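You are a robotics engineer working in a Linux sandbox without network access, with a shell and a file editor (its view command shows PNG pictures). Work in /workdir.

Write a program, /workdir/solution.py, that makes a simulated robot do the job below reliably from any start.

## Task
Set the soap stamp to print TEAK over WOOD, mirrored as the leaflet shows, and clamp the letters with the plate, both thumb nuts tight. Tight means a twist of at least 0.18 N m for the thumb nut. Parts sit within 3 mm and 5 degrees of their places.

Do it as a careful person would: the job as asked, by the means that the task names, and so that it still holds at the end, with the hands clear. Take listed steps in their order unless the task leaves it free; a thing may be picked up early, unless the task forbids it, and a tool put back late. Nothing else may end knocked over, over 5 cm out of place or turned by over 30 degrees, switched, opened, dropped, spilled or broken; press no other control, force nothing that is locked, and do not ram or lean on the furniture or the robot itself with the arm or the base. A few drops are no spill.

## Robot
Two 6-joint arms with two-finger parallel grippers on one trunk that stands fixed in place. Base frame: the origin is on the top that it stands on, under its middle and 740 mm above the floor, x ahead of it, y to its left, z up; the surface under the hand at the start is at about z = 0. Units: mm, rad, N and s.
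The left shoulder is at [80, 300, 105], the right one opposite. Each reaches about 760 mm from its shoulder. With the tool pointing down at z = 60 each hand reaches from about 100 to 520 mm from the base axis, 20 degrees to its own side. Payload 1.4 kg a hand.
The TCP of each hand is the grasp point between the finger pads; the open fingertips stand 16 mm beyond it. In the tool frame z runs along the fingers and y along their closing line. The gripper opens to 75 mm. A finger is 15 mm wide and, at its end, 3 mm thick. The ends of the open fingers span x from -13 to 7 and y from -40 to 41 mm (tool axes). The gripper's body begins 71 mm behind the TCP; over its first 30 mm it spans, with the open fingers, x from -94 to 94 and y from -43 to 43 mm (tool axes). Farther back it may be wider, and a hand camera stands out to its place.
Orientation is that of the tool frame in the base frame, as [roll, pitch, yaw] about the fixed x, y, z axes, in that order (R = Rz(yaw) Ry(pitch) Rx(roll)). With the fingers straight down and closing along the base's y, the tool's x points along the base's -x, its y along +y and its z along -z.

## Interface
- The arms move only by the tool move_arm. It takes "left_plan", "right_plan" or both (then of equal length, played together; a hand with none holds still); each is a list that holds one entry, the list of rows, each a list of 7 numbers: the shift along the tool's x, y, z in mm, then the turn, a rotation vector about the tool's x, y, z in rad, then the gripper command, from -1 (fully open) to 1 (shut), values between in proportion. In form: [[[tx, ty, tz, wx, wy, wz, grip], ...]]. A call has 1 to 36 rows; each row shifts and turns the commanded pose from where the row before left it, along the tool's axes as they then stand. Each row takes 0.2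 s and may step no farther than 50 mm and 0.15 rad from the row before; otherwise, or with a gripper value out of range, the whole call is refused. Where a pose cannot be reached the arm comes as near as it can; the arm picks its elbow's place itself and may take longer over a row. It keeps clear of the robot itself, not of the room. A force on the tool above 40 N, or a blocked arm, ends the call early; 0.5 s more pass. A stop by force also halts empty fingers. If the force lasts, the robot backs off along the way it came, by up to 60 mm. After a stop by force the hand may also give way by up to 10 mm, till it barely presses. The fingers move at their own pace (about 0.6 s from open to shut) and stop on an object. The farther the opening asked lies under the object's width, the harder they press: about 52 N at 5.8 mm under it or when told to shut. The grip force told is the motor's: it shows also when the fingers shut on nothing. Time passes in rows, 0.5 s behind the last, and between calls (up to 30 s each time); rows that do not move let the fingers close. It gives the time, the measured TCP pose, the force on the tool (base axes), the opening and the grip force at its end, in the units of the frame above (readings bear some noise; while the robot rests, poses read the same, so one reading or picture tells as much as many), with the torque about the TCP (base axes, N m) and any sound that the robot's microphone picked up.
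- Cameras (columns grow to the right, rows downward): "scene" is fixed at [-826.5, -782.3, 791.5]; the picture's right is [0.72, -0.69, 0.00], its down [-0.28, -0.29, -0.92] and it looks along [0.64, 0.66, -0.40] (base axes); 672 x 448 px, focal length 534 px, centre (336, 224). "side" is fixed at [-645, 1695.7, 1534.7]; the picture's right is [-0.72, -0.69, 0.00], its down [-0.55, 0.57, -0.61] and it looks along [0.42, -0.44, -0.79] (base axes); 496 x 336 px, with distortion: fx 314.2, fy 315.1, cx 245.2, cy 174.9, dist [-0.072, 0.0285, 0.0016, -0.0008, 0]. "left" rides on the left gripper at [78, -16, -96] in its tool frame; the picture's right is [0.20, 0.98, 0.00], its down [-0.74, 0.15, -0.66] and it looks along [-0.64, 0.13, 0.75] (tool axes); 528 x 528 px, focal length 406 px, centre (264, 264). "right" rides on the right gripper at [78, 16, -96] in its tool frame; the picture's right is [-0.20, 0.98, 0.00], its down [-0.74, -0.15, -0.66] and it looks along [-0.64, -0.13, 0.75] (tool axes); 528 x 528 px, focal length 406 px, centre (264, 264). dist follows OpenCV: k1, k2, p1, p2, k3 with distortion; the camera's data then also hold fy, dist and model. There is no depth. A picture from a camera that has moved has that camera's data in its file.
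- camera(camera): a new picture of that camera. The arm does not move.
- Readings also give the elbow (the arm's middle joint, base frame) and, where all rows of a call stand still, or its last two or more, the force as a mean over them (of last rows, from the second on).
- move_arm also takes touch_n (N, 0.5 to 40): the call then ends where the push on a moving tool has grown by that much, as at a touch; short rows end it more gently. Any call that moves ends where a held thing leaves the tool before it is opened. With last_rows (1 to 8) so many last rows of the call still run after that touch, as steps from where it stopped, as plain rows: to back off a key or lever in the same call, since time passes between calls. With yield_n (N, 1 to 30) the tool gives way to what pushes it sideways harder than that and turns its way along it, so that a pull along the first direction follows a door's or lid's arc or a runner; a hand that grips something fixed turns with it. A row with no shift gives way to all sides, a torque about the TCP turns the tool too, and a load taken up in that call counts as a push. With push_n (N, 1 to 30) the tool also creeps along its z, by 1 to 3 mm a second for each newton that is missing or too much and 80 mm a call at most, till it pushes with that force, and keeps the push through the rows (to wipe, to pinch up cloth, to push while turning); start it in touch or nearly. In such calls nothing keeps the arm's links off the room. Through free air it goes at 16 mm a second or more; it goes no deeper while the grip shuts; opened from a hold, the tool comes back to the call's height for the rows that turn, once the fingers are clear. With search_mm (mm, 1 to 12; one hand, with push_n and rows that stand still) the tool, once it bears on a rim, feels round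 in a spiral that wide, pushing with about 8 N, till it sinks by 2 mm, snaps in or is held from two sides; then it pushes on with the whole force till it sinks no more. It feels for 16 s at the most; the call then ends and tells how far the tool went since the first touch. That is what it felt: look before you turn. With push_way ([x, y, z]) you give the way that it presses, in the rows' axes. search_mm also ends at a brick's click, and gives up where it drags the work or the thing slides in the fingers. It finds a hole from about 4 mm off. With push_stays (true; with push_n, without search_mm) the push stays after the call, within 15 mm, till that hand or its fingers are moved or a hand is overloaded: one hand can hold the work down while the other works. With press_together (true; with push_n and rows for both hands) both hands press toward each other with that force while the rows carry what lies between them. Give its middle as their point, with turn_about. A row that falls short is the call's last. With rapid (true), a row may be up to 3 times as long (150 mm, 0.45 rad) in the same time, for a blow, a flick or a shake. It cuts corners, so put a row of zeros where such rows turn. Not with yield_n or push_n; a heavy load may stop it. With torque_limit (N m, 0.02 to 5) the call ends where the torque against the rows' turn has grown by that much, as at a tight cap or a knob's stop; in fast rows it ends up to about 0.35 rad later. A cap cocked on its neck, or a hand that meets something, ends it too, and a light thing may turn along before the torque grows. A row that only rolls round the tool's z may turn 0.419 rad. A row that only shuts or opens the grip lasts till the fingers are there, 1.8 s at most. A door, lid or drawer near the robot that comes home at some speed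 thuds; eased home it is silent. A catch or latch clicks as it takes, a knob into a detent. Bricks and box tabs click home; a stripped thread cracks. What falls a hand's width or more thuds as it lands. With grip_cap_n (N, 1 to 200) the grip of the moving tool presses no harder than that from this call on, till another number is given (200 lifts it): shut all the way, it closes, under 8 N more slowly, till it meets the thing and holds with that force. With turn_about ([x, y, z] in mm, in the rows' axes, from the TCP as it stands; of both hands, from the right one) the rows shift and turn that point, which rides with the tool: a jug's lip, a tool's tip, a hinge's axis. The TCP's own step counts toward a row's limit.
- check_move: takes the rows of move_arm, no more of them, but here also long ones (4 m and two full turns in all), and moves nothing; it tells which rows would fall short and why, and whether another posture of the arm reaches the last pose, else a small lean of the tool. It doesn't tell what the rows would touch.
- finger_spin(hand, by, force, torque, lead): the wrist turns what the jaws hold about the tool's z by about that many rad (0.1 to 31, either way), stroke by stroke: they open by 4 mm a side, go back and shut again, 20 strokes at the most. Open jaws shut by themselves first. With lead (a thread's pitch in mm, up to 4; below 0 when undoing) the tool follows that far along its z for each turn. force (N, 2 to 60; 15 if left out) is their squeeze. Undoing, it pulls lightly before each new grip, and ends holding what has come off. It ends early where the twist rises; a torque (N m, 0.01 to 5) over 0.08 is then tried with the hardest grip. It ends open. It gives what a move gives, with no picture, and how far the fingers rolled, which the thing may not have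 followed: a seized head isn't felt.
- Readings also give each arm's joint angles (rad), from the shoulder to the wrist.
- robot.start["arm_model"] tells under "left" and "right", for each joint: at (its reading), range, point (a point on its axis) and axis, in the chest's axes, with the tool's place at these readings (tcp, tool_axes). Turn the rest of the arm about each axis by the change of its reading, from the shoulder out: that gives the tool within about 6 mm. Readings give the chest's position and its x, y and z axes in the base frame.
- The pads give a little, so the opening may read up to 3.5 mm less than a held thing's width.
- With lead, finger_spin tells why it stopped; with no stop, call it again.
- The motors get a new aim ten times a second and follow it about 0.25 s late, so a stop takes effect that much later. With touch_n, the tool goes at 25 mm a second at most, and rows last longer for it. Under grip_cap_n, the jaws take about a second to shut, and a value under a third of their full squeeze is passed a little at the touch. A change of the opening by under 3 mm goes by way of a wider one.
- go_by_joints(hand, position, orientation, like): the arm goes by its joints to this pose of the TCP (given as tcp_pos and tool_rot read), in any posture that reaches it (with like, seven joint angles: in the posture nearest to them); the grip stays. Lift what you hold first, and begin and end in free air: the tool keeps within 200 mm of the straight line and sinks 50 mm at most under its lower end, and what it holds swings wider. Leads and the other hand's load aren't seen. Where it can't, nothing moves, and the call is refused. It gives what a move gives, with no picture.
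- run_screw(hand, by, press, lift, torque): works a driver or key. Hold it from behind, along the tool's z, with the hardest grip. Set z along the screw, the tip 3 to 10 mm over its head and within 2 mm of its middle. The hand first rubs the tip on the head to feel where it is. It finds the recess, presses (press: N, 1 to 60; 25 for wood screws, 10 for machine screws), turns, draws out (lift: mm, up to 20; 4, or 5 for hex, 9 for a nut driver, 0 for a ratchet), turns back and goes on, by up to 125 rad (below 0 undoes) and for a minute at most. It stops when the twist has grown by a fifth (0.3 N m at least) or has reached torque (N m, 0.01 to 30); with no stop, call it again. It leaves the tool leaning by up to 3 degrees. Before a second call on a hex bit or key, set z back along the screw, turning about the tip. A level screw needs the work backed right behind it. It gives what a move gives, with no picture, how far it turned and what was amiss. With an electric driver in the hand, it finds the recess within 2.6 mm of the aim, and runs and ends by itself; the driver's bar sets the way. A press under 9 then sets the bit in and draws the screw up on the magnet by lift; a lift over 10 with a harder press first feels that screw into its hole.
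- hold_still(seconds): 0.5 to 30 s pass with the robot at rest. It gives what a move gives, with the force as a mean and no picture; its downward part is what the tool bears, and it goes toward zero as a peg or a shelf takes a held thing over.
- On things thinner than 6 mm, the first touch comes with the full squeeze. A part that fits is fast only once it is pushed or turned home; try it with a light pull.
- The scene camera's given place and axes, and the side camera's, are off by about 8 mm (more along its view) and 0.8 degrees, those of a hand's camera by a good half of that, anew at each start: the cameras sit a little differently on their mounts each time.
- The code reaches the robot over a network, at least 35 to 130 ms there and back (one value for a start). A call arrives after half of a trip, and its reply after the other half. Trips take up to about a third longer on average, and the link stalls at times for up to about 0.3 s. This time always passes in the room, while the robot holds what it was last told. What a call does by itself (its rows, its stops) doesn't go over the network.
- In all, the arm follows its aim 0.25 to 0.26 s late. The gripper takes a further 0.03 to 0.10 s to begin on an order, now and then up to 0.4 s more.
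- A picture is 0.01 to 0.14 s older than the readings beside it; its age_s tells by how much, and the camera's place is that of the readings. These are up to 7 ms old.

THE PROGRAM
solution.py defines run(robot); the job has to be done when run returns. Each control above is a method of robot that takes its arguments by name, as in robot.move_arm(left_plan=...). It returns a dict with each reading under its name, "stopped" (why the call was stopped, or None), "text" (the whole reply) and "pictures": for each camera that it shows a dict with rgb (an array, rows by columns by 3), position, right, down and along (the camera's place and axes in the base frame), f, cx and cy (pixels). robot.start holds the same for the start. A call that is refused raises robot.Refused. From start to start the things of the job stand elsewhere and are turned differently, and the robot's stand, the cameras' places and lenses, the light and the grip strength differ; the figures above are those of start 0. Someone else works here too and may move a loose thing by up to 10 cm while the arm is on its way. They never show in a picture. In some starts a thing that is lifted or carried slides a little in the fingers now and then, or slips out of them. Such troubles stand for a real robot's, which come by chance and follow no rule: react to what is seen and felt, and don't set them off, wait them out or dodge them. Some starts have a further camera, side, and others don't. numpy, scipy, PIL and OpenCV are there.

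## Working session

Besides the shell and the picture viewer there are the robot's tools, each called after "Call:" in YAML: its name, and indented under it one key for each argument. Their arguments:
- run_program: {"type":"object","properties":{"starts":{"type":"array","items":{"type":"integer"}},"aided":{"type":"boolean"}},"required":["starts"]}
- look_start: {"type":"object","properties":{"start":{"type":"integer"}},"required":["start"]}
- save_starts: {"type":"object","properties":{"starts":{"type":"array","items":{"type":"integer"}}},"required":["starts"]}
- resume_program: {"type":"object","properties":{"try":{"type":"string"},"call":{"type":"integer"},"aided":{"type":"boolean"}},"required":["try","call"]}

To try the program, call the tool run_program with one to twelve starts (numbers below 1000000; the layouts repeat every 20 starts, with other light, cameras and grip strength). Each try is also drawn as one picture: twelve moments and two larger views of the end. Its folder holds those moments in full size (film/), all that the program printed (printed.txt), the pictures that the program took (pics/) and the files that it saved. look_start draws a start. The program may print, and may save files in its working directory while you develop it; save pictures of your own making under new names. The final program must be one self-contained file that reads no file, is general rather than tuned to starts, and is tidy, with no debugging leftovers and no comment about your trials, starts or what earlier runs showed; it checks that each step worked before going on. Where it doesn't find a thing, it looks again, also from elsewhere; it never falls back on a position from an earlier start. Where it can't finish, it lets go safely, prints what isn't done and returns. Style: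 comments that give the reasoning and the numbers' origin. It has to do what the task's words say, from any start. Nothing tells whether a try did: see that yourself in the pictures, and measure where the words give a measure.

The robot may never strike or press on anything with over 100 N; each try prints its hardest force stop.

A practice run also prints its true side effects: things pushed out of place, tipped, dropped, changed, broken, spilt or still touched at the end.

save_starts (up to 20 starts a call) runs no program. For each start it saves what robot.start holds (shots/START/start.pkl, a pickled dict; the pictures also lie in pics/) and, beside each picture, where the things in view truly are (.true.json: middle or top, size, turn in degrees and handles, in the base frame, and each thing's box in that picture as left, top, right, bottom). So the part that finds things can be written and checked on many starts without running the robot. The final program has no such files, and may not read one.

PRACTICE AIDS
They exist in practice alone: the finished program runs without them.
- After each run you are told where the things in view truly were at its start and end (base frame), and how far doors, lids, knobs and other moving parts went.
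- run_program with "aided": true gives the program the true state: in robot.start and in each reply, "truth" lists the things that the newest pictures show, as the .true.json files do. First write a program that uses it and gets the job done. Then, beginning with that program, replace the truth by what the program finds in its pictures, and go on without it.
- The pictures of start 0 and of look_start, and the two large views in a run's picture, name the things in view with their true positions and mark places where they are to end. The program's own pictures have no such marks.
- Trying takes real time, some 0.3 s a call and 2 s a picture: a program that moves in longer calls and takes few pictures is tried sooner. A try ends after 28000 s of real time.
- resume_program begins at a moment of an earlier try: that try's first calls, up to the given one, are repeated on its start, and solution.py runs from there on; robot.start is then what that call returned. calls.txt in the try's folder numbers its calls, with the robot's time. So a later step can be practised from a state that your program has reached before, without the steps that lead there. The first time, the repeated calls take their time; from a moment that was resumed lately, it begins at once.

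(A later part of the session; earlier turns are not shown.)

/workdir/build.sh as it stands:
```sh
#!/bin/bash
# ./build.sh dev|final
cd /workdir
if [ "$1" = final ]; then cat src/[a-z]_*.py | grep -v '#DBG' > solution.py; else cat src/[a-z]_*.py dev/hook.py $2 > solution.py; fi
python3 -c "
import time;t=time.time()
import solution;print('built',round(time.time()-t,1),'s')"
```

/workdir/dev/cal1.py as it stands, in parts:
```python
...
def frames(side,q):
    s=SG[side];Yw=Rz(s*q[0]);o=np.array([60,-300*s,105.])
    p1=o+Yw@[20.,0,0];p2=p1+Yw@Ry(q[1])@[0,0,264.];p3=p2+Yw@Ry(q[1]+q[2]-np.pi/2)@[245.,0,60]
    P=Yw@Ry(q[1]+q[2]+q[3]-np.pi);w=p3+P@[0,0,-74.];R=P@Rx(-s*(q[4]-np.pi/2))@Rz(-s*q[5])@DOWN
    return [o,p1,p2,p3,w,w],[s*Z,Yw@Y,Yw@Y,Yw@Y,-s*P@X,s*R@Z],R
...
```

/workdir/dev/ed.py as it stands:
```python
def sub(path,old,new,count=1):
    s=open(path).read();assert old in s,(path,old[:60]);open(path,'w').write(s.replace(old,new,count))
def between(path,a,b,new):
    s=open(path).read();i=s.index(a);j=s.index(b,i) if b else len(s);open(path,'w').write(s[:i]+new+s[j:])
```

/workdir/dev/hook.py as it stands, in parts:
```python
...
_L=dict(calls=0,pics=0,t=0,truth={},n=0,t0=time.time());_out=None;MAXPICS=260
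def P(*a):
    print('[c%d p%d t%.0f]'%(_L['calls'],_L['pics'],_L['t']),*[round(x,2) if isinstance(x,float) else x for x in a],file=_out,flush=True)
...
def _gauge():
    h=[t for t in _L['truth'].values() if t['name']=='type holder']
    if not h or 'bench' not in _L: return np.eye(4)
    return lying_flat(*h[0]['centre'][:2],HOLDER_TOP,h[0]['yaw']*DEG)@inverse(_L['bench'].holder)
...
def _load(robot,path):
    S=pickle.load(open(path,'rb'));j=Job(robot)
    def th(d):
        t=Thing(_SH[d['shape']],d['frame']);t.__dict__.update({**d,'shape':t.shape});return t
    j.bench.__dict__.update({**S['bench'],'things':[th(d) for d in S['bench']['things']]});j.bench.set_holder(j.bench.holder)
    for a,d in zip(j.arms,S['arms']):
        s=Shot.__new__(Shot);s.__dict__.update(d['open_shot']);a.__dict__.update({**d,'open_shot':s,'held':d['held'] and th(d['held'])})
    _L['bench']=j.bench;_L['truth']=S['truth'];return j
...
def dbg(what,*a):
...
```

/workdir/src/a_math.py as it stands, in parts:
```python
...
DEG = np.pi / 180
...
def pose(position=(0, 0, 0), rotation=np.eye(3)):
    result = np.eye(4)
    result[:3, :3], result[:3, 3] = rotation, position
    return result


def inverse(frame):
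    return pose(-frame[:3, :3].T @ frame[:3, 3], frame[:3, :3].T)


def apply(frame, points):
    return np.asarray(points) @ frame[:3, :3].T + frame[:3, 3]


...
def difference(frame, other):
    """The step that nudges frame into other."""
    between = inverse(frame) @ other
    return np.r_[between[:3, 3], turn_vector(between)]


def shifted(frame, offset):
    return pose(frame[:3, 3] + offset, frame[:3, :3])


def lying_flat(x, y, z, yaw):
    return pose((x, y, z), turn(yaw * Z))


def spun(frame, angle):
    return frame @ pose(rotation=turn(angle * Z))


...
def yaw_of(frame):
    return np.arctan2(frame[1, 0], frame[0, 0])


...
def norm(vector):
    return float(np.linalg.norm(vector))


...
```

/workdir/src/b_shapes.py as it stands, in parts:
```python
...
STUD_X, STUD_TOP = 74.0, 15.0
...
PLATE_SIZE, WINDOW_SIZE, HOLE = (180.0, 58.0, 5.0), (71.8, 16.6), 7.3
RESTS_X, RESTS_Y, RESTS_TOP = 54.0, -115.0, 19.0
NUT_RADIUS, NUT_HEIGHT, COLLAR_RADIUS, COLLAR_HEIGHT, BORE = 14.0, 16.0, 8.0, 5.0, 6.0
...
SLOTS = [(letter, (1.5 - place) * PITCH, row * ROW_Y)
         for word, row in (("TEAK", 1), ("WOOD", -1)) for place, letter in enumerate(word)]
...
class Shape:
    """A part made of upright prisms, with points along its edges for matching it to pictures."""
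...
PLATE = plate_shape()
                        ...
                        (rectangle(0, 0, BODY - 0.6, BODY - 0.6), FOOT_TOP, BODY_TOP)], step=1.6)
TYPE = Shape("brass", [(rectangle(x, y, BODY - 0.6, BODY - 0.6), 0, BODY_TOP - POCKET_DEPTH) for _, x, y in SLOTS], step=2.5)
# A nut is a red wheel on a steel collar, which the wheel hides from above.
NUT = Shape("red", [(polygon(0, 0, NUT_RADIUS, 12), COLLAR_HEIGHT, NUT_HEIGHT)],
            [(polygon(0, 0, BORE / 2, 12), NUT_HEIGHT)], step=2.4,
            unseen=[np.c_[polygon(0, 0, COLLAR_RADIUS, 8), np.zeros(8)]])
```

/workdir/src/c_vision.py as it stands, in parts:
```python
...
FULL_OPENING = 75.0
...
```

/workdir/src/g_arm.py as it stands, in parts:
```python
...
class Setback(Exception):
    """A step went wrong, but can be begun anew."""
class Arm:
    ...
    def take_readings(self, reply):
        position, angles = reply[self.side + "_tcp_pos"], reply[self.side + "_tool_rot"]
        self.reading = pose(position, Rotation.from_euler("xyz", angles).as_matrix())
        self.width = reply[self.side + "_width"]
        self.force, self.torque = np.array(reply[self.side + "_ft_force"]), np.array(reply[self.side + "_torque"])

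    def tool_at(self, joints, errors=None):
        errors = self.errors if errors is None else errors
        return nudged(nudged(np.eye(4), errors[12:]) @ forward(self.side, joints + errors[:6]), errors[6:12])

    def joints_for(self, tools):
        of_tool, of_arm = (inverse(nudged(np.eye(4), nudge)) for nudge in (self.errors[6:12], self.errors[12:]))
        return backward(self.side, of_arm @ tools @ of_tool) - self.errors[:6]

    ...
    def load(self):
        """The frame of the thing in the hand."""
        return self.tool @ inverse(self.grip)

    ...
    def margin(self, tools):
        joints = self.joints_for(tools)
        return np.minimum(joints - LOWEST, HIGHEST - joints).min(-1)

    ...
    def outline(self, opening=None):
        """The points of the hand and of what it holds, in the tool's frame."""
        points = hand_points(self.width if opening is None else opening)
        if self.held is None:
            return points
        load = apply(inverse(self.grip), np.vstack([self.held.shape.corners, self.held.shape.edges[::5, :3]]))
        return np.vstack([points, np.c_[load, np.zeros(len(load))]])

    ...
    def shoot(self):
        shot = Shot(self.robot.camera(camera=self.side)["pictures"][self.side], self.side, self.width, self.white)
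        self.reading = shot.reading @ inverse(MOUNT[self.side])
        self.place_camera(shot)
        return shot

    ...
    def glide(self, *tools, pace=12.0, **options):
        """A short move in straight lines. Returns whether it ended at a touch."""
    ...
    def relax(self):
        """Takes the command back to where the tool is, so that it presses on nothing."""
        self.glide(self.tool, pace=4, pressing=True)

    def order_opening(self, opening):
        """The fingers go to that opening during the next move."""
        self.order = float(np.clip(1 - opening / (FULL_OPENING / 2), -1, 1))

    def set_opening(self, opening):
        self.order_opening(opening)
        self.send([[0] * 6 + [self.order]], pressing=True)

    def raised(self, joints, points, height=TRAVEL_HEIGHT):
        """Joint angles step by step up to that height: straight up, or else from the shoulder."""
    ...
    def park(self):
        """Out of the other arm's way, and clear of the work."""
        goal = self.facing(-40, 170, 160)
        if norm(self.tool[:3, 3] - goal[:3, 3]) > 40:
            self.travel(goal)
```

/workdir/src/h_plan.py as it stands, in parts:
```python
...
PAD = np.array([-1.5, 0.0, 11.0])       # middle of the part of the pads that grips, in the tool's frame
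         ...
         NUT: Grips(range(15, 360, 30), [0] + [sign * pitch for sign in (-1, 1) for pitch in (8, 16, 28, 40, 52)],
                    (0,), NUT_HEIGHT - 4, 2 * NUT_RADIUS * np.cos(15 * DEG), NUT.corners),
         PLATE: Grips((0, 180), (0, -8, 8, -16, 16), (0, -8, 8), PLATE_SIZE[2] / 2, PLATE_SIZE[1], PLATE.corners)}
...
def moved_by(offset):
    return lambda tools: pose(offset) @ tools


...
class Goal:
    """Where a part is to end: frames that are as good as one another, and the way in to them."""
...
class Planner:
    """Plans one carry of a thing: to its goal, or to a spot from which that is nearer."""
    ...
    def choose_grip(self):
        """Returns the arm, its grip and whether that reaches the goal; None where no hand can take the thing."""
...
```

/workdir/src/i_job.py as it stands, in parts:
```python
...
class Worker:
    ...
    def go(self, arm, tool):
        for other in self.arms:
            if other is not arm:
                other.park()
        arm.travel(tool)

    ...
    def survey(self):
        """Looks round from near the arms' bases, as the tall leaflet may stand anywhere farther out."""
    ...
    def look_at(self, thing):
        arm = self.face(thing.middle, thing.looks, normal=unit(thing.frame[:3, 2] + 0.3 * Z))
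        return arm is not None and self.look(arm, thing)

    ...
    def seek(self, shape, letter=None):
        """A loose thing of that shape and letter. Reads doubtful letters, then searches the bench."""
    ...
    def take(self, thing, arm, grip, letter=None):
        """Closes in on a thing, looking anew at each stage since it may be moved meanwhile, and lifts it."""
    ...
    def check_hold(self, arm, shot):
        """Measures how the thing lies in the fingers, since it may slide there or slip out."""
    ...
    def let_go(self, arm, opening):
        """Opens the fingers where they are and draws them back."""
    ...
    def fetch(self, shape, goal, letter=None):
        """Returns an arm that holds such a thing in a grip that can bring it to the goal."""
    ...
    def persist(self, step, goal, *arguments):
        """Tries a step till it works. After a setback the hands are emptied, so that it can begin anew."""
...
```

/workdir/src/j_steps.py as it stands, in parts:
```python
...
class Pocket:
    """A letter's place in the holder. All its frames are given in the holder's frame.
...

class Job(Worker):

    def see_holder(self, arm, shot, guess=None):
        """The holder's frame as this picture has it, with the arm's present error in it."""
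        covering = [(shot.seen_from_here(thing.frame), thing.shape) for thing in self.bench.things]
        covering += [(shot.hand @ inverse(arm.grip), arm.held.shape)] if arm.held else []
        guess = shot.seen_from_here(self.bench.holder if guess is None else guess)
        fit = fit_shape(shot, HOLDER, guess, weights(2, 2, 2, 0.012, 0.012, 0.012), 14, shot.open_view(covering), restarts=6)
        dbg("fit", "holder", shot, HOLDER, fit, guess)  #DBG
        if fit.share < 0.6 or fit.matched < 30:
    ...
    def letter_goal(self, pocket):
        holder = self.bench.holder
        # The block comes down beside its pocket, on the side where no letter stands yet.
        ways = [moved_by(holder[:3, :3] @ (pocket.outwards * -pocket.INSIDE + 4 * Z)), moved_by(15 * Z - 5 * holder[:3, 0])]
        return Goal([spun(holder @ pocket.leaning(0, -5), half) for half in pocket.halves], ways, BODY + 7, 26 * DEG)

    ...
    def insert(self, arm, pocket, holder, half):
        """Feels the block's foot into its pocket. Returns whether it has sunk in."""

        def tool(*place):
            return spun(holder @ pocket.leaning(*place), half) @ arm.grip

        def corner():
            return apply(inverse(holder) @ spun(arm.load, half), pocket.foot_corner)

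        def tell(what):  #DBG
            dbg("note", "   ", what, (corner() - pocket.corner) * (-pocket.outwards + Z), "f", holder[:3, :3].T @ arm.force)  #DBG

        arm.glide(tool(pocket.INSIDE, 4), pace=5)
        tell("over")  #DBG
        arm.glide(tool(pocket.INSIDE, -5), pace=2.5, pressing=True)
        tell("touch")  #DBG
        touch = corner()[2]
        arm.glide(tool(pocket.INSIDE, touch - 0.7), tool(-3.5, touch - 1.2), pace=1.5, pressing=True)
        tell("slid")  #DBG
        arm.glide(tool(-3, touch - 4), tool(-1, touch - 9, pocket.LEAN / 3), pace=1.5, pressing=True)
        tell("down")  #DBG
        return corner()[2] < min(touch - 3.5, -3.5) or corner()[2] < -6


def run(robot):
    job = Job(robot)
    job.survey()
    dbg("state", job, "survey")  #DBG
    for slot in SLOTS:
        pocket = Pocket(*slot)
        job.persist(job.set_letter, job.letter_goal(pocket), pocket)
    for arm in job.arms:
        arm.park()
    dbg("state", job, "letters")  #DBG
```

```bash
cd /workdir; cat runs/012_start5/log.txt | grep -v LAG | cut -d']' -f2- | cut -c1-250 | sed -n 9,80p | grep -v "^  File\|^     *[~^]"; python3 dev/ov.py 012_start5 4:type 6:type 9 11 w=520 cols=2 g=0.8 crop=200,250,900,950
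```

```text
     over [-0.37 -0.17 31.69] [-0.07  0.09  0.1 ] f [-1.32  1.49 -0.7 ]
   fit hold 0.72 132 [ 0.27 -0.11  0.41] [-0.18 -0.29 -0.06]
   fit type 0.74 98 [ 3.31  0.53 -0.79] [ 0.1   0.06 -0.09]
     tops [-1.89 -0.6  25.94] [0.27 0.22 0.07] f [-2.64  2.18  9.09]
 RESULT ([345.0, -31.0, 54.0], -90.0, 1, [51.0, 57.0]) ([347.0, -30.0, 24.0], -90.0)
     over [-0.52 -1.15 33.38] [-0.12 -0.18  0.07] f [-2.61  0.57 -0.7 ]
   fit hold 0.68 126 [0.03 0.   0.02] [0.04 0.06 0.04]
   fit type 0.64 88 [ 0.63  1.48 -1.18] [ 0.11  0.09 -0.32]
     tops [ 0.18 -0.62 24.63] [-0.03  0.06  0.1 ] f [-1.4  -0.32  4.  ]
 RESULT ([346.0, -30.0, 52.0], -90.0, 0, [49.0, 54.0]) ([347.0, -30.0, 24.0], -90.0)
     over [ 0.32 -0.26 34.24] [-0.03  0.06 -0.01] f [ 0.39  0.81 -0.4 ]
   fit hold 0.72 134 [-0.02 -0.02 -0.02] [-0.01 -0.08 -0.02]
   fit type 0.65 89 [ 0.35  1.31 -0.92] [ 0.05  0.06 -0.12]
     tops [ 0.01  0.3  22.86] [-0.04 -0.11 -0.18] f [ 1.2   0.21 -0.9 ]
     studs [0.37 0.46 8.55] [-0.04  0.01 -0.29] f [ 1.93 -1.88 -1.5 ]
     home [-0.03  0.75  3.86] [ 0.24  0.3  -0.3 ] f [-3.45  3.37 11.79]
 RESULT ([348.0, -30.0, 32.0], -90.0, 1, [29.0, 35.0]) ([347.0, -30.0, 24.0], -90.0)
     over [-0.96  1.11 34.2 ] [ 0.19  0.01 -0.17] f [ 0.21 -0.4  -0.5 ]
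   fit hold 0.68 125 [-0.01  0.    0.03] [-0.06  0.07  0.01]
   fit type 0.63 80 [ 3.93  0.72 -0.97] [0.09 0.01 0.17]
     tops [-1.02  0.49 24.12] [-0.05  0.39 -0.17] f [-2.52  1.89  6.  ]
 RESULT ([346.0, -32.0, 51.0], -90.0, 0, [48.0, 54.0]) ([347.0, -30.0, 24.0], -90.0)
     over [ 0.63 -0.62 32.53] [-0.27  0.04 -0.17] f [-1.41  1.59 -0.9 ]
   fit hold 0.71 129 [ 0.02 -0.07  0.24] [-0.09  0.19 -0.  ]
   fit type 0.77 101 [ 0.37  1.47 -0.84] [-0.05  0.22 -0.32]
     tops [ 0.42 -0.54 24.32] [0.02 0.01 0.49] f [ 1.92 -1.27  0.81]
 move_arm stop: None | the right tool went since the first touch: [-0.7, 0.0, -5.8]
     searched [-0.46 -1.36 17.39] [0.56 1.22 0.35] f [2.06 0.73 7.31]
     studs [-0.11 -1.36 15.38] [0.09 0.33 0.03] f [ 0.24 -0.61 18.5 ]
 move_arm stop: None | the right tool went since the first touch: [-0.6, 0.2, 0.1]
     searched [ 0.6  -0.76 17.28] [ 0.45 -0.19 -0.06] f [ 1.21 -1.58  5.3 ]
 RESULT ([346.0, -31.0, 45.0], -90.0, 11, [25.0, 64.0]) ([347.0, -30.0, 24.0], -90.0)
     over [-0.14  0.26 31.44] [-0.15 -0.35 -0.99] f [ 0.1 -0.5  2.1]
   fit hold 0.46 75 [-0.86 -0.08  0.29] [ 0.39  7.89 -0.32]
   fit type 0.74 103 [ 0.3   1.09 -1.88] [0.11 0.17 0.22]
     tops [ 0.48 -0.81 23.66] [-0.03  0.58 -0.54] f [-0.12  0.01  6.9 ]
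     studs [ 3.7  -0.39 18.76] [ 0.69 -0.8  -0.61] f [-4.25 -1.89 22.09]
 move_arm stop: None | the right tool went since the first touch: [-0.7, 3.0, 0.0]
     searched [-0.07 -1.68 21.49] [ 0.93 -0.03 -0.84] f [ 2.19 -1.77  5.91]
 RESULT ([347.0, -30.0, 48.0], -90.0, 5, [37.0, 59.0]) ([347.0, -30.0, 24.0], -90.0)
     over [ 1.42 -1.81 28.78] [-0.6  -0.6   0.49] f [ 0.6  -0.49  0.5 ]
   fit hold 0.66 103 [ 0.36  0.03 -0.45] [-0.91  4.33  0.14]
   fit type 0.54 87 [ 1.4  -0.05 -1.84] [-0.09  0.1   0.13]
     tops [ 1.09 -1.85 26.03] [-0.85  0.06  0.79] f [0.88 0.69 9.6 ]
 move_arm stop: None | the right tool went since the first touch: [2.8, 0.7, -0.4]
     searched [ 1.72  2.33 26.05] [-0.89 -0.84  0.91] f [ 0.49 -0.31  6.6 ]
 RESULT ([349.0, -32.0, 53.0], -88.0, 2, [47.0, 58.0]) ([347.0, -30.0, 24.0], -90.0)
     over [-2.32  0.04 28.26] [-0.38  0.56  0.14] f [-2.32  2.18  1.8 ]
   fit hold 0.65 101 [-0.2   0.05 -0.36] [0.52 2.69 0.21]
   fit type 0.76 118 [ 0.46 -1.   -1.16] [0.09 0.03 0.55]
     tops [-0.18  0.65 23.79] [ 0.2   0.23 -0.06] f [-1.01  1.31  6.8 ]
     studs [0.16 0.45 9.17] [-0.01  0.05 -0.23] f [-0.5 -0.3  2.1]
     home [1.26 1.18 4.8 ] [ 0.33 -0.47 -0.12] f [-6.61  4.01 13.69]
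 RESULT ([347.0, -31.0, 33.0], -89.0, 4, [25.0, 41.0]) ([347.0, -30.0, 24.0], -90.0)
 Traceback (most recent call last):
<run_path>.Setback: that pose is out of reach

 END real 216 cpu 2
```

View /workdir/pics/m.png

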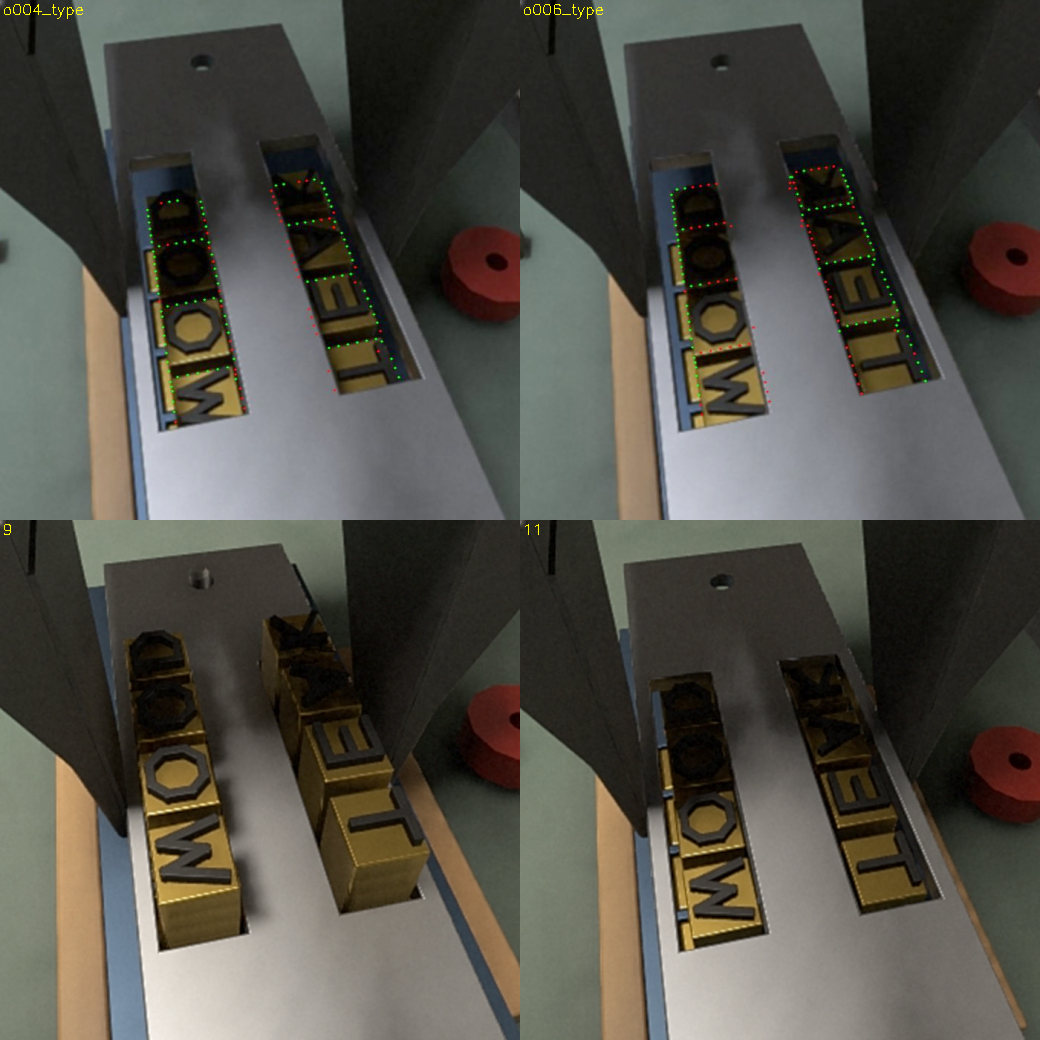

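```bash
cd /workdir; python3 - <<'E'
import sys;sys.path.insert(0,'dev')
from ed import *
b='src/b_shapes.py'
between(b,'TYPE = Shape(','# A nut is a red wheel','')
h='src/h_plan.py'
sub(h,"(0,), NUT_HEIGHT - 4,","(PAD[0] * -1,), NUT_HEIGHT - 4,")
j='src/j_steps.py'
sub(j,'''class Job(Worker):
''','''class Guesses:
    """How far a part must lie from where it was seen to belong (x, y, yaw), learnt from each try."""

    def __init__(self, *spreads):
        draws = np.random.default_rng(0).normal(size=(3000, 3)) * 1.8
        self.offsets, self.odds = draws * spreads, np.exp(-np.sqrt(1 + (draws ** 2).sum(1)) * 1.5)

    def learn(self, offset, play, passed):
        near = np.exp(-0.5 * (((self.offsets - offset) / play) ** 2).sum(1))
        self.odds *= 0.02 + near if passed else 1 - 0.85 * near

    @property
    def best(self):
        return self.offsets[self.odds.argmax()]


class Job(Worker):
''')
between(j,'''def run(robot):''',None,'''    def plate_goal(self):
        # The fingertips stand 2.5 mm under the plate, and so meet the holder first.
        return Goal([spun(shifted(self.bench.holder, 5 * Z), half) for half in (0, np.pi)], [moved_by(35 * Z)],
                    PLATE_SIZE[1] + 8, 20 * DEG)

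    def set_plate(self, goal):
        plate = self.seek(PLATE)
        plan = Planner(self.arms, self.bench, plate, goal).choose_grip()
        dbg("plan", plate, plan)  #DBG
        if plan is None:
            self.look_at(plate)
            raise Setback("no hand can take it")
        arm, grip, _ = plan
        # The plate will hide the holder. So the hand first looks at it from where it is to come back to.
        half = (0, np.pi)[arm.margin(np.array(goal.frames) @ grip).argmax()]
        self.go(arm, arm.tool_at(arm.raised(arm.joints_for(spun(self.bench.holder, half) @ grip), arm.outline(), 90)[-1]))
        arm.set_opening(FULL_OPENING)
        holder = spun(self.see_holder(arm, arm.shoot()), half)
        self.take(plate, arm, grip)
        self.go(arm, shifted(holder, 36 * Z) @ arm.grip)
        self.feel_down(arm, lying_flat(*holder[:3, 3], yaw_of(holder)))
        arm.relax()
        self.let_go(arm, goal.opening)
        plate.frame, plate.in_place = shifted(self.bench.holder, PLATE_SEAT * Z), True

    def feel_down(self, arm, holder):
        """Lowers the plate over the letters and then the studs, by steps of 3 mm: about 6 N at most.

        Where it doesn't sink, it is lifted a little and tried at the likeliest place that is left.
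        """
        guesses, passed, offset = Guesses(0.8, 0.8, 0.25 * DEG), False, np.zeros(3)
        over_letters, over_studs = np.array([1.2, 0.65, 0.8 * DEG]), np.array([0.55, 0.55, 0.35 * DEG])

        def measure():
            there = inverse(holder) @ arm.load
            return np.r_[there[:2, 3], yaw_of(there)], there[2, 3] + abs(there[2, 0]) * STUD_X

        def tool(offset, height):
            return holder @ lying_flat(*offset[:2], height, offset[2]) @ arm.grip

        self.check_hold(arm, arm.shoot())
        arm.glide(tool(offset, 29.5), pace=3)
        for _ in range(60):
            _, before = measure()
            arm.glide(tool(offset, apply(inverse(holder), arm.load[:3, 3])[2] - 3), pace=2, pressing=True)
            if before < STUD_TOP + 3:       # where only one end bears, the plate tips in the fingers
                self.check_hold(arm, arm.shoot())
            at, height = measure()
            dbg("note", "   feel", at * (1, 1, 1 / DEG), height, "f", holder[:3, :3].T @ arm.force)  #DBG
            if height < 8:
                arm.glide(tool(at, 2), pace=2, pressing=True)
                return
            if not passed and height < 21:
                passed = True
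                guesses.learn(at, over_letters, True)
                offset = guesses.best
            if before - height < 1.2:
                guesses.learn(at, over_studs if passed else over_letters, False)
                offset = guesses.best
                arm.glide(tool(at, height + 1.8), tool(offset, height + 1.8), tool(offset, height + 0.8), pace=2, pressing=True)
        arm.glide(tool(at, 36), pace=3)
        raise Setback("it does not go down over the letters and studs")


def run(robot):
    job = Job(robot)
    job.survey()
    dbg("state", job, "survey")  #DBG
    for slot in SLOTS:
        pocket = Pocket(*slot)
        job.persist(job.set_letter, job.letter_goal(pocket), pocket)
    dbg("state", job, "letters")  #DBG
    job.persist(job.set_plate, job.plate_goal())
    for arm in job.arms:
        arm.park()
    dbg("state", job, "plate")  #DBG
''')
s=open(j).read().replace("corner()[2] < -6\n\n\n    def plate_goal","corner()[2] < -6\n\n    def plate_goal");open(j,'w').write(s)
sub(b,"RESTS_X, RESTS_Y, RESTS_TOP","PLATE_SEAT = 1.0        # the plate lies on the blocks' feet\nRESTS_X, RESTS_Y, RESTS_TOP")
E
cat > dev/x4.py <<'E'
def tr(name,near=None): 
    c=[t for t in _L['truth'].values() if t['name']==name];t=c[0] if near is None else min(c,key=lambda t:norm(apply(_gauge(),near)-t['centre']));return t['centre'],t['yaw'],t['tilt'],t['foot_top_z']
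def _run(robot):
    st=os.getcwd().split('start')[-1]
    job=_load(robot,f'/workdir/runs/010_start{st}/state_letters.pkl');H=job.bench.holder
    job.persist(job.set_plate,job.plate_goal())
    for a in job.arms: a.park()
    dbg('state',job,'plate')
    for side in (1,-1):
        seat=H@pose((side*STUD_X,0,STUD_TOP))
        goal=Goal([spun(seat,a*30*DEG) for a in range(12)],[moved_by(22*Z)],38,3*DEG)
        arm=job.fetch(NUT,goal)
        k=arm.margin(np.array(goal.frames)@arm.grip).argmax()
        job.go(arm,moved_by(22*Z)(goal.frames[k]@arm.grip))
        shot=arm.shoot();job.check_hold(arm,shot)
        try: hol=job.see_holder(arm,shot)
        except Setback: hol=H
        P('plate',tr('keeper plate'),'nut in tool',inverse(arm.grip)[:3,3])
        top=spun(hol@pose((side*STUD_X,0,STUD_TOP)),k*30*DEG)
        def tell(w):
            d=difference(spun(top,-k*30*DEG),spun(arm.load,-k*30*DEG));arm.shoot();P('  ',w,d[:3],d[3:]/DEG,'f',arm.force,'w',arm.width,tr('thumb nut',top[:3,3]))
        arm.glide(shifted(top,4*Z)@arm.grip,pace=5);tell('over')
        arm.glide(shifted(top,-3*Z)@arm.grip,pace=2,pressing=True);tell('touch')
        arm.glide(shifted(arm.tool,-3*Z),pace=2,pressing=True);tell('more')
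        for n in range(5):
            r=robot.finger_spin(hand=arm.side,by=[6.3,12,31,31,10][n],lead=1.0,torque=0.35);arm.take_readings(r);arm.aim=arm.reading;tell('spun')
        arm.order_opening(40);thing=arm.held;job.let_go(arm,40);thing.in_place=True;thing.frame=shifted(seat,-9*Z)
    for a in job.arms: a.park()
E
./build.sh dev dev/x4.py
```

```text
built 0.6 s
```

Call:
resume_program:
  try: "010_start5"
  call: 409
  aided: true

```text
start 5: the program ran to its end; ended at 1454 s after 111 calls; force stops 0; side effects: none; picture: runs/013_start5/film.png
truly, at the start (base frame, mm): letter t block middle [252.0, -217.0, 26.0], turned 147.0 degrees; letter e block middle [199.0, 218.0, 26.0], turned -5.0 degrees; letter a block middle [460.0, -260.0, 26.0], turned 25.0 degrees; letter k block middle [448.0, 45.0, 26.0], turned -60.0 degrees; letter w block middle [311.0, 286.0, 26.0], turned 45.0 degrees; letter o block middle [369.0, -251.0, 26.0], turned 122.0 degrees; letter o block middle [175.0, 51.0, 26.0], turned -61.0 degrees; letter d block middle [319.0, -356.0, 26.0], turned 161.0 degrees; keeper plate middle [232.0, -30.0, 22.0], turned -90.0 degrees; thumb nut middle [172.0, -96.0, 17.0], turned 96.0 degrees; thumb nut middle [422.0, -21.0, 17.0], turned 123.0 degrees; letter n block middle [402.0, -305.0, 26.0], turned -90.0 degrees; letter i block middle [337.0, 245.0, 26.0], turned 90.0 degrees; letter l block middle [402.0, 190.0, 26.0], turned -90.0 degrees; type holder middle [347.0, -30.0, 24.0], turned -90.0 degrees; stamp board middle [317.0, -30.0, 10.0], turned -90.0 degrees
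truly, at the end (base frame, mm): letter t block middle [363.0, -56.0, 34.0], turned -90.0 degrees; letter e block middle [364.0, -38.0, 34.0], turned -90.0 degrees; letter a block middle [364.0, -20.0, 34.0], turned -90.0 degrees; letter k block middle [364.0, -2.0, 34.0], turned -90.0 degrees; letter w block middle [329.0, -56.0, 34.0], turned -90.0 degrees; letter o block middle [330.0, -20.0, 34.0], turned 90.0 degrees; letter o block middle [329.0, -38.0, 34.0], turned -91.0 degrees; letter d block middle [330.0, -2.0, 34.0], turned -91.0 degrees; keeper plate middle [348.0, -28.0, 27.0], turned -90.0 degrees; thumb nut middle [347.0, 45.0, 38.0], turned 94.0 degrees; thumb nut middle [346.0, -103.0, 38.0], turned 92.0 degrees; letter i block middle [337.0, 245.0, 26.0], turned 90.0 degrees; letter n block middle [402.0, -305.0, 26.0], turned -90.0 degrees; letter l block middle [402.0, 190.0, 26.0], turned -90.0 degrees; stamp board middle [317.0, -30.0, 10.0], turned -90.0 degrees; type holder middle [347.0, -29.0, 24.0], turned -90.0 degrees
```

```bash
cd /workdir; cat runs/013_start5/log.txt | grep -v LAG | cut -d']' -f2- | cut -c1-330 | grep -v "^  File\|^     *[~^]" | head -120
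```

```text
 PLAN steel None 0.00 w0.0 [222. -32.  22.] yaw -91 tilt 0 | true  pl d=[ 0.  -0.  -0.5] yaw -90.0 tilt 0
      right direct grip [ 1.5 -0.  13.5] z [ 0.  0. -1.] joints [ 64.  20. 101.  55.  91. -28.] cpu 0
   fit holder 0.90 96 [ 0.02 -0.36 -0.33] [-0.18  0.2   0.26]
   fit plate 0.90 182 [-1.36 -0.41 -2.15] [-0.03  0.58 -0.  ]
   take None 0.00 w2.9 [-1.36 -0.41 -2.15] [-0.03  0.58 -0.  ] | true  pl d=[-0.4  1.3 -2.7] yaw -90.0 tilt 0
   fit plate 0.87 199 [-0.21 -0.06  0.35] [-0.08 -0.3   0.05]
   take None 0.00 w3.7 [-1.57 -0.47 -1.8 ] [-0.11  0.28  0.05] | true  pl d=[-0.5  1.6 -2.3] yaw -90.0 tilt 0
   grip w 57.3 miss [0.1  0.28 1.22] [-0.16  0.23 -0.16] f [0.2 1.1 3.6]
   fit hold 0.73 135 [0.39 1.36 0.16] [-0.18  0.23 -0.14]
   fit hold 0.69 128 [ 0.24 -0.09  0.39] [-0.22 -0.25 -0.03]
    feel [ 0.21 -1.04  0.03] 26.98 f [-2.62  2.88  2.  ]
    feel [-0.07 -0.5   0.03] 26.55 f [-0.51  1.2   0.1 ]
    feel [-0.2  -0.7   0.03] 26.29 f [-1.91  1.09  4.9 ]
    feel [-0.01  0.18  0.03] 26.7 f [-0.29 -1.2   0.6 ]
    feel [-0.49 -0.18  0.03] 26.17 f [-1.7   0.59  4.9 ]
    feel [-0.27  0.88  0.03] 26.65 f [-1.    0.59 -1.  ]
    feel [-0.34  0.5   0.03] 24.65 f [-0.5  0.1 -0.7]
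    feel [-0.43  0.81  0.03] 23.85 f [-2.52  2.78  4.6 ]
    feel [-0.36  1.05  0.03] 24.26 f [-1.01  1.39  3.1 ]
    feel [-0.43  0.24  0.15] 24.43 f [-1.51  0.99  1.2 ]
    feel [-0.65 -0.13  0.15] 24.25 f [-3.01  1.68  3.4 ]
    feel [0.55 0.32 0.15] 24.15 f [-2.11  0.99  1.6 ]
    feel [-1.64 -1.01  0.32] 26.26 f [-0.1 -0.5  2.8]
    feel [0.29 1.38 0.04] 25.12 f [-1.5   0.39 -0.6 ]
    feel [-0.6   1.44  0.15] 23.16 f [-0.2  0.5 -1. ]
    feel [-0.6   1.76  0.15] 21.39 f [-0.3  0.7 -0.6]
    feel [0.17 1.95 0.04] 18.11 f [ 1.51 -1.99 -1.3 ]
    feel [-0.67  1.69  0.15] 14.99 f [-1.91  0.99 -0.3 ]
   fit hold 0.55 101 [-0.07 -0.02 -0.02] [ 0.17  0.1  -0.01]
    feel [-0.98  0.86  0.18] 12.35 f [ 0.  -0.1 -0.3]
   fit hold 0.54 99 [ 0.13 -0.01  0.18] [ 0.17 -0.09 -0.07]
    feel [-0.72  1.15  0.07] 10.68 f [0.7 0.2 0. ]
   fit hold 0.49 91 [-0.01 -0.    0.  ] [-0.13  0.07  0.03]
    feel [-0.73  1.14  0.08] 8.99 f [ 0.61 -1.6  -0.2 ]
   fit hold 0.47 88 [-0.02  0.04 -0.17] [ 0.32 -0.15  0.01]
    feel [-1.13  1.36  0.09] 7.6 f [-0.   0.1 -0.1]
 STATE plate at call 53
 PLAN red None 0.00 w3.7 [412. -24.  18.] yaw -5 tilt 0 | true nut d=[-0.5  0.7  0.6] yaw 123.0 tilt 0
      right direct grip [ 0.  0. 23.] z [ 0.  0. -1.] joints [34. 43. 65. 69. 91. 81.] cpu 1
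   take None 0.00 w4.0 [ 0.27 -0.23  0.1 ] [-0.04 -0.43  4.51] | true nut d=[-0.3  0.4  0.7] yaw 123.0 tilt 0
   take None 0.00 w5.0 [ 1.19 -1.44 -0.56] [ 0.13 -0.99  4.89] | true nut d=[ 0.4 -0.9  0. ] yaw 123.0 tilt 0
   grip w 26.2 miss [-0.03  0.21 -0.19] [-0.12  0.   -0.3 ] f [-2.2 -0.4  0.5]
   fit hold 0.68 45 [ 0.38 -0.54  0.53] [0.38 0.52 0.69]
   fit hold 0.71 48 [ 0.03 -0.25 -0.21] [-0.29  0.18  0.44]
   fit holder 0.79 30 [ 0.93  1.37 -0.42] [0.27 0.27 0.71]
 plate ([347.0, -29.0, 28.0], -90.0, 0, [25.0, 30.0]) nut in tool [-0.88 -0.64 22.95]
    over [ 0.73 -0.14  5.38] [ 0.13 -0.08  0.11] f [-0.2 -0.4  0.1] w 26.2 ([347.0, -105.0, 52.0], 121.0, 0, [44.0, 60.0])
    touch [ 0.15  0.27 -1.95] [ 0.13  0.16 -0.  ] f [0.4 0.8 0.1] w 26.2 ([347.0, -104.0, 45.0], 121.0, 0, [37.0, 53.0])
    more [-0.22 -0.16 -2.79] [ 0.29  0.14 -0.05] f [4.  2.  7.2] w 26.2 ([347.0, -104.0, 44.0], 121.0, 0, [36.0, 52.0])
 finger_spin stop: None | fingers rolled: 6.301 / strokes: 3
    spun [-3.67 -0.69 -6.38] [ 0.22 -0.24 -0.16] f [ 1.   0.2 -1. ] w 62.6 ([346.0, -104.0, 43.0], 122.0, 0, [35.0, 51.0])
 finger_spin stop: None | fingers rolled: 12.008 / strokes: 5
    spun [ -3.6   -0.95 -10.93] [ 0.31 -1.03 33.33] f [-0.2 -0.7 -0.6] w 41.8 ([346.0, -104.0, 41.0], 153.0, 0, [33.0, 49.0])
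 finger_spin stop: None | fingers rolled: 10.297 / strokes: 4
    spun [ -3.76  -0.07 -12.13] [ -0.6   -0.02 -13.88] f [ 0.1 -0.3 -0.1] w 75.0 ([346.0, -104.0, 39.0], -74.0, 0, [31.0, 47.0])
 finger_spin stop: None | fingers rolled: 9.599 / strokes: 4
    spun [ -3.61   3.55 -13.38] [  0.5    0.58 -25.25] f [0.1 0.  0.3] w 74.7 ([346.0, -104.0, 38.0], 98.0, 0, [30.0, 46.0])
 finger_spin stop: the twist at the wrist rose to the torque asked for | fingers rolled: 1.588 / strokes: 4 / stopped: the twist at the wrist rose to the torque asked for
    spun [ 0.84 10.25 -6.07] [-0.42 -1.05 46.  ] f [-0.1  0.3  0.3] w 74.9 ([346.0, -103.0, 38.0], 92.0, 0, [30.0, 46.0])
 PLAN red None 0.00 w2.8 [161. -99.  17.] yaw -0 tilt 0 | true nut d=[-1.8 -0.2 -0.1] yaw 96.0 tilt 0
      left direct grip [ 0.  0. 23.] z [ 0.  0. -1.] joints [68. 34. 80. 65. 90. 82.] cpu 2
   take None 0.00 w3.8 [-1.7   1.64  0.59] [-0.17 -0.18  5.11] | true nut d=[-3.6  1.5  0.5] yaw 96.0 tilt 0
   take None 0.00 w4.8 [-1.52  2.03  0.22] [-0.01 -0.04  4.84] | true nut d=[-3.4  1.9  0.2] yaw 96.0 tilt 0
   grip w 26.2 miss [ 0.34 -1.09  0.34] [-0.03  0.09  0.19] f [ 0.6 -0.6  1.3]
   fit hold 0.63 43 [-0.03  0.88  0.47] [ 0.05  0.39 -0.14]
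   fit hold 0.59 40 [ 0.36  0.18 -0.6 ] [ 0.11  0.07 -0.12]
   fit holder 0.69 25 [-1.04 -1.02  0.21] [ 0.07 -0.12 -0.47]
 plate ([347.0, -28.0, 28.0], -90.0, 0, [25.0, 30.0]) nut in tool [-0.15  0.31 22.98]
    over [-0.43 -0.99  4.74] [-0.05 -0.02 -0.11] f [ 0.3 -0.8 -0.7] w 26.2 ([347.0, 45.0, 51.0], 121.0, 0, [43.0, 60.0])
    touch [-0.36 -0.92 -3.04] [-0.13 -0.1  -0.11] f [-0.6  0.4 -0.4] w 26.2 ([347.0, 45.0, 44.0], 121.0, 0, [36.0, 52.0])
    more [-0.64 -0.7  -3.61] [ 0.23 -0.47  0.16] f [ 3.3 -1.5  7.3] w 26.2 ([347.0, 45.0, 44.0], 121.0, 0, [36.0, 52.0])
 finger_spin stop: None | fingers rolled: 6.301 / strokes: 3
    spun [-2.16 -1.23 -3.49] [ -0.58  -0.5  179.81] f [-0.8  0.7  0.1] w 41.6 ([347.0, 45.0, 43.0], 121.0, 0, [35.0, 51.0])
 finger_spin stop: None | fingers rolled: 9.425 / strokes: 4
    spun [-2.83 -2.39  0.42] [   0.68    0.37 -179.21] f [-0.7  0.1 -0.2] w 75.0 ([347.0, 45.0, 41.0], -57.0, 0, [33.0, 49.0])
 finger_spin stop: None | fingers rolled: 7.871 / strokes: 6
    spun [-2.17 -0.3  -1.05] [  -0.58    0.42 -109.76] f [0.8 0.2 0.2] w 75.0 ([347.0, 45.0, 40.0], -122.0, 0, [32.0, 48.0])
 finger_spin stop: None | fingers rolled: 10.647 / strokes: 4
    spun [-1.85 -0.67 -2.38] [  -0.36   -0.4  -178.45] f [-1.2  0.8 -0.6] w 75.0 ([347.0, 45.0, 39.0], 4.0, 0, [31.0, 47.0])
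 finger_spin stop: the twist at the wrist rose to the torque asked for | fingers rolled: 4.66 / strokes: 4 / stopped: the twist at the wrist rose to the torque asked for
    spun [-3.36 -2.55 -2.85] [ -1.37  -0.12 -86.66] f [-0.2 -0.1  0.5] w 62.1 ([347.0, 45.0, 38.0], 94.0, 0, [30.0, 46.0])
 END real 887 cpu 3
```

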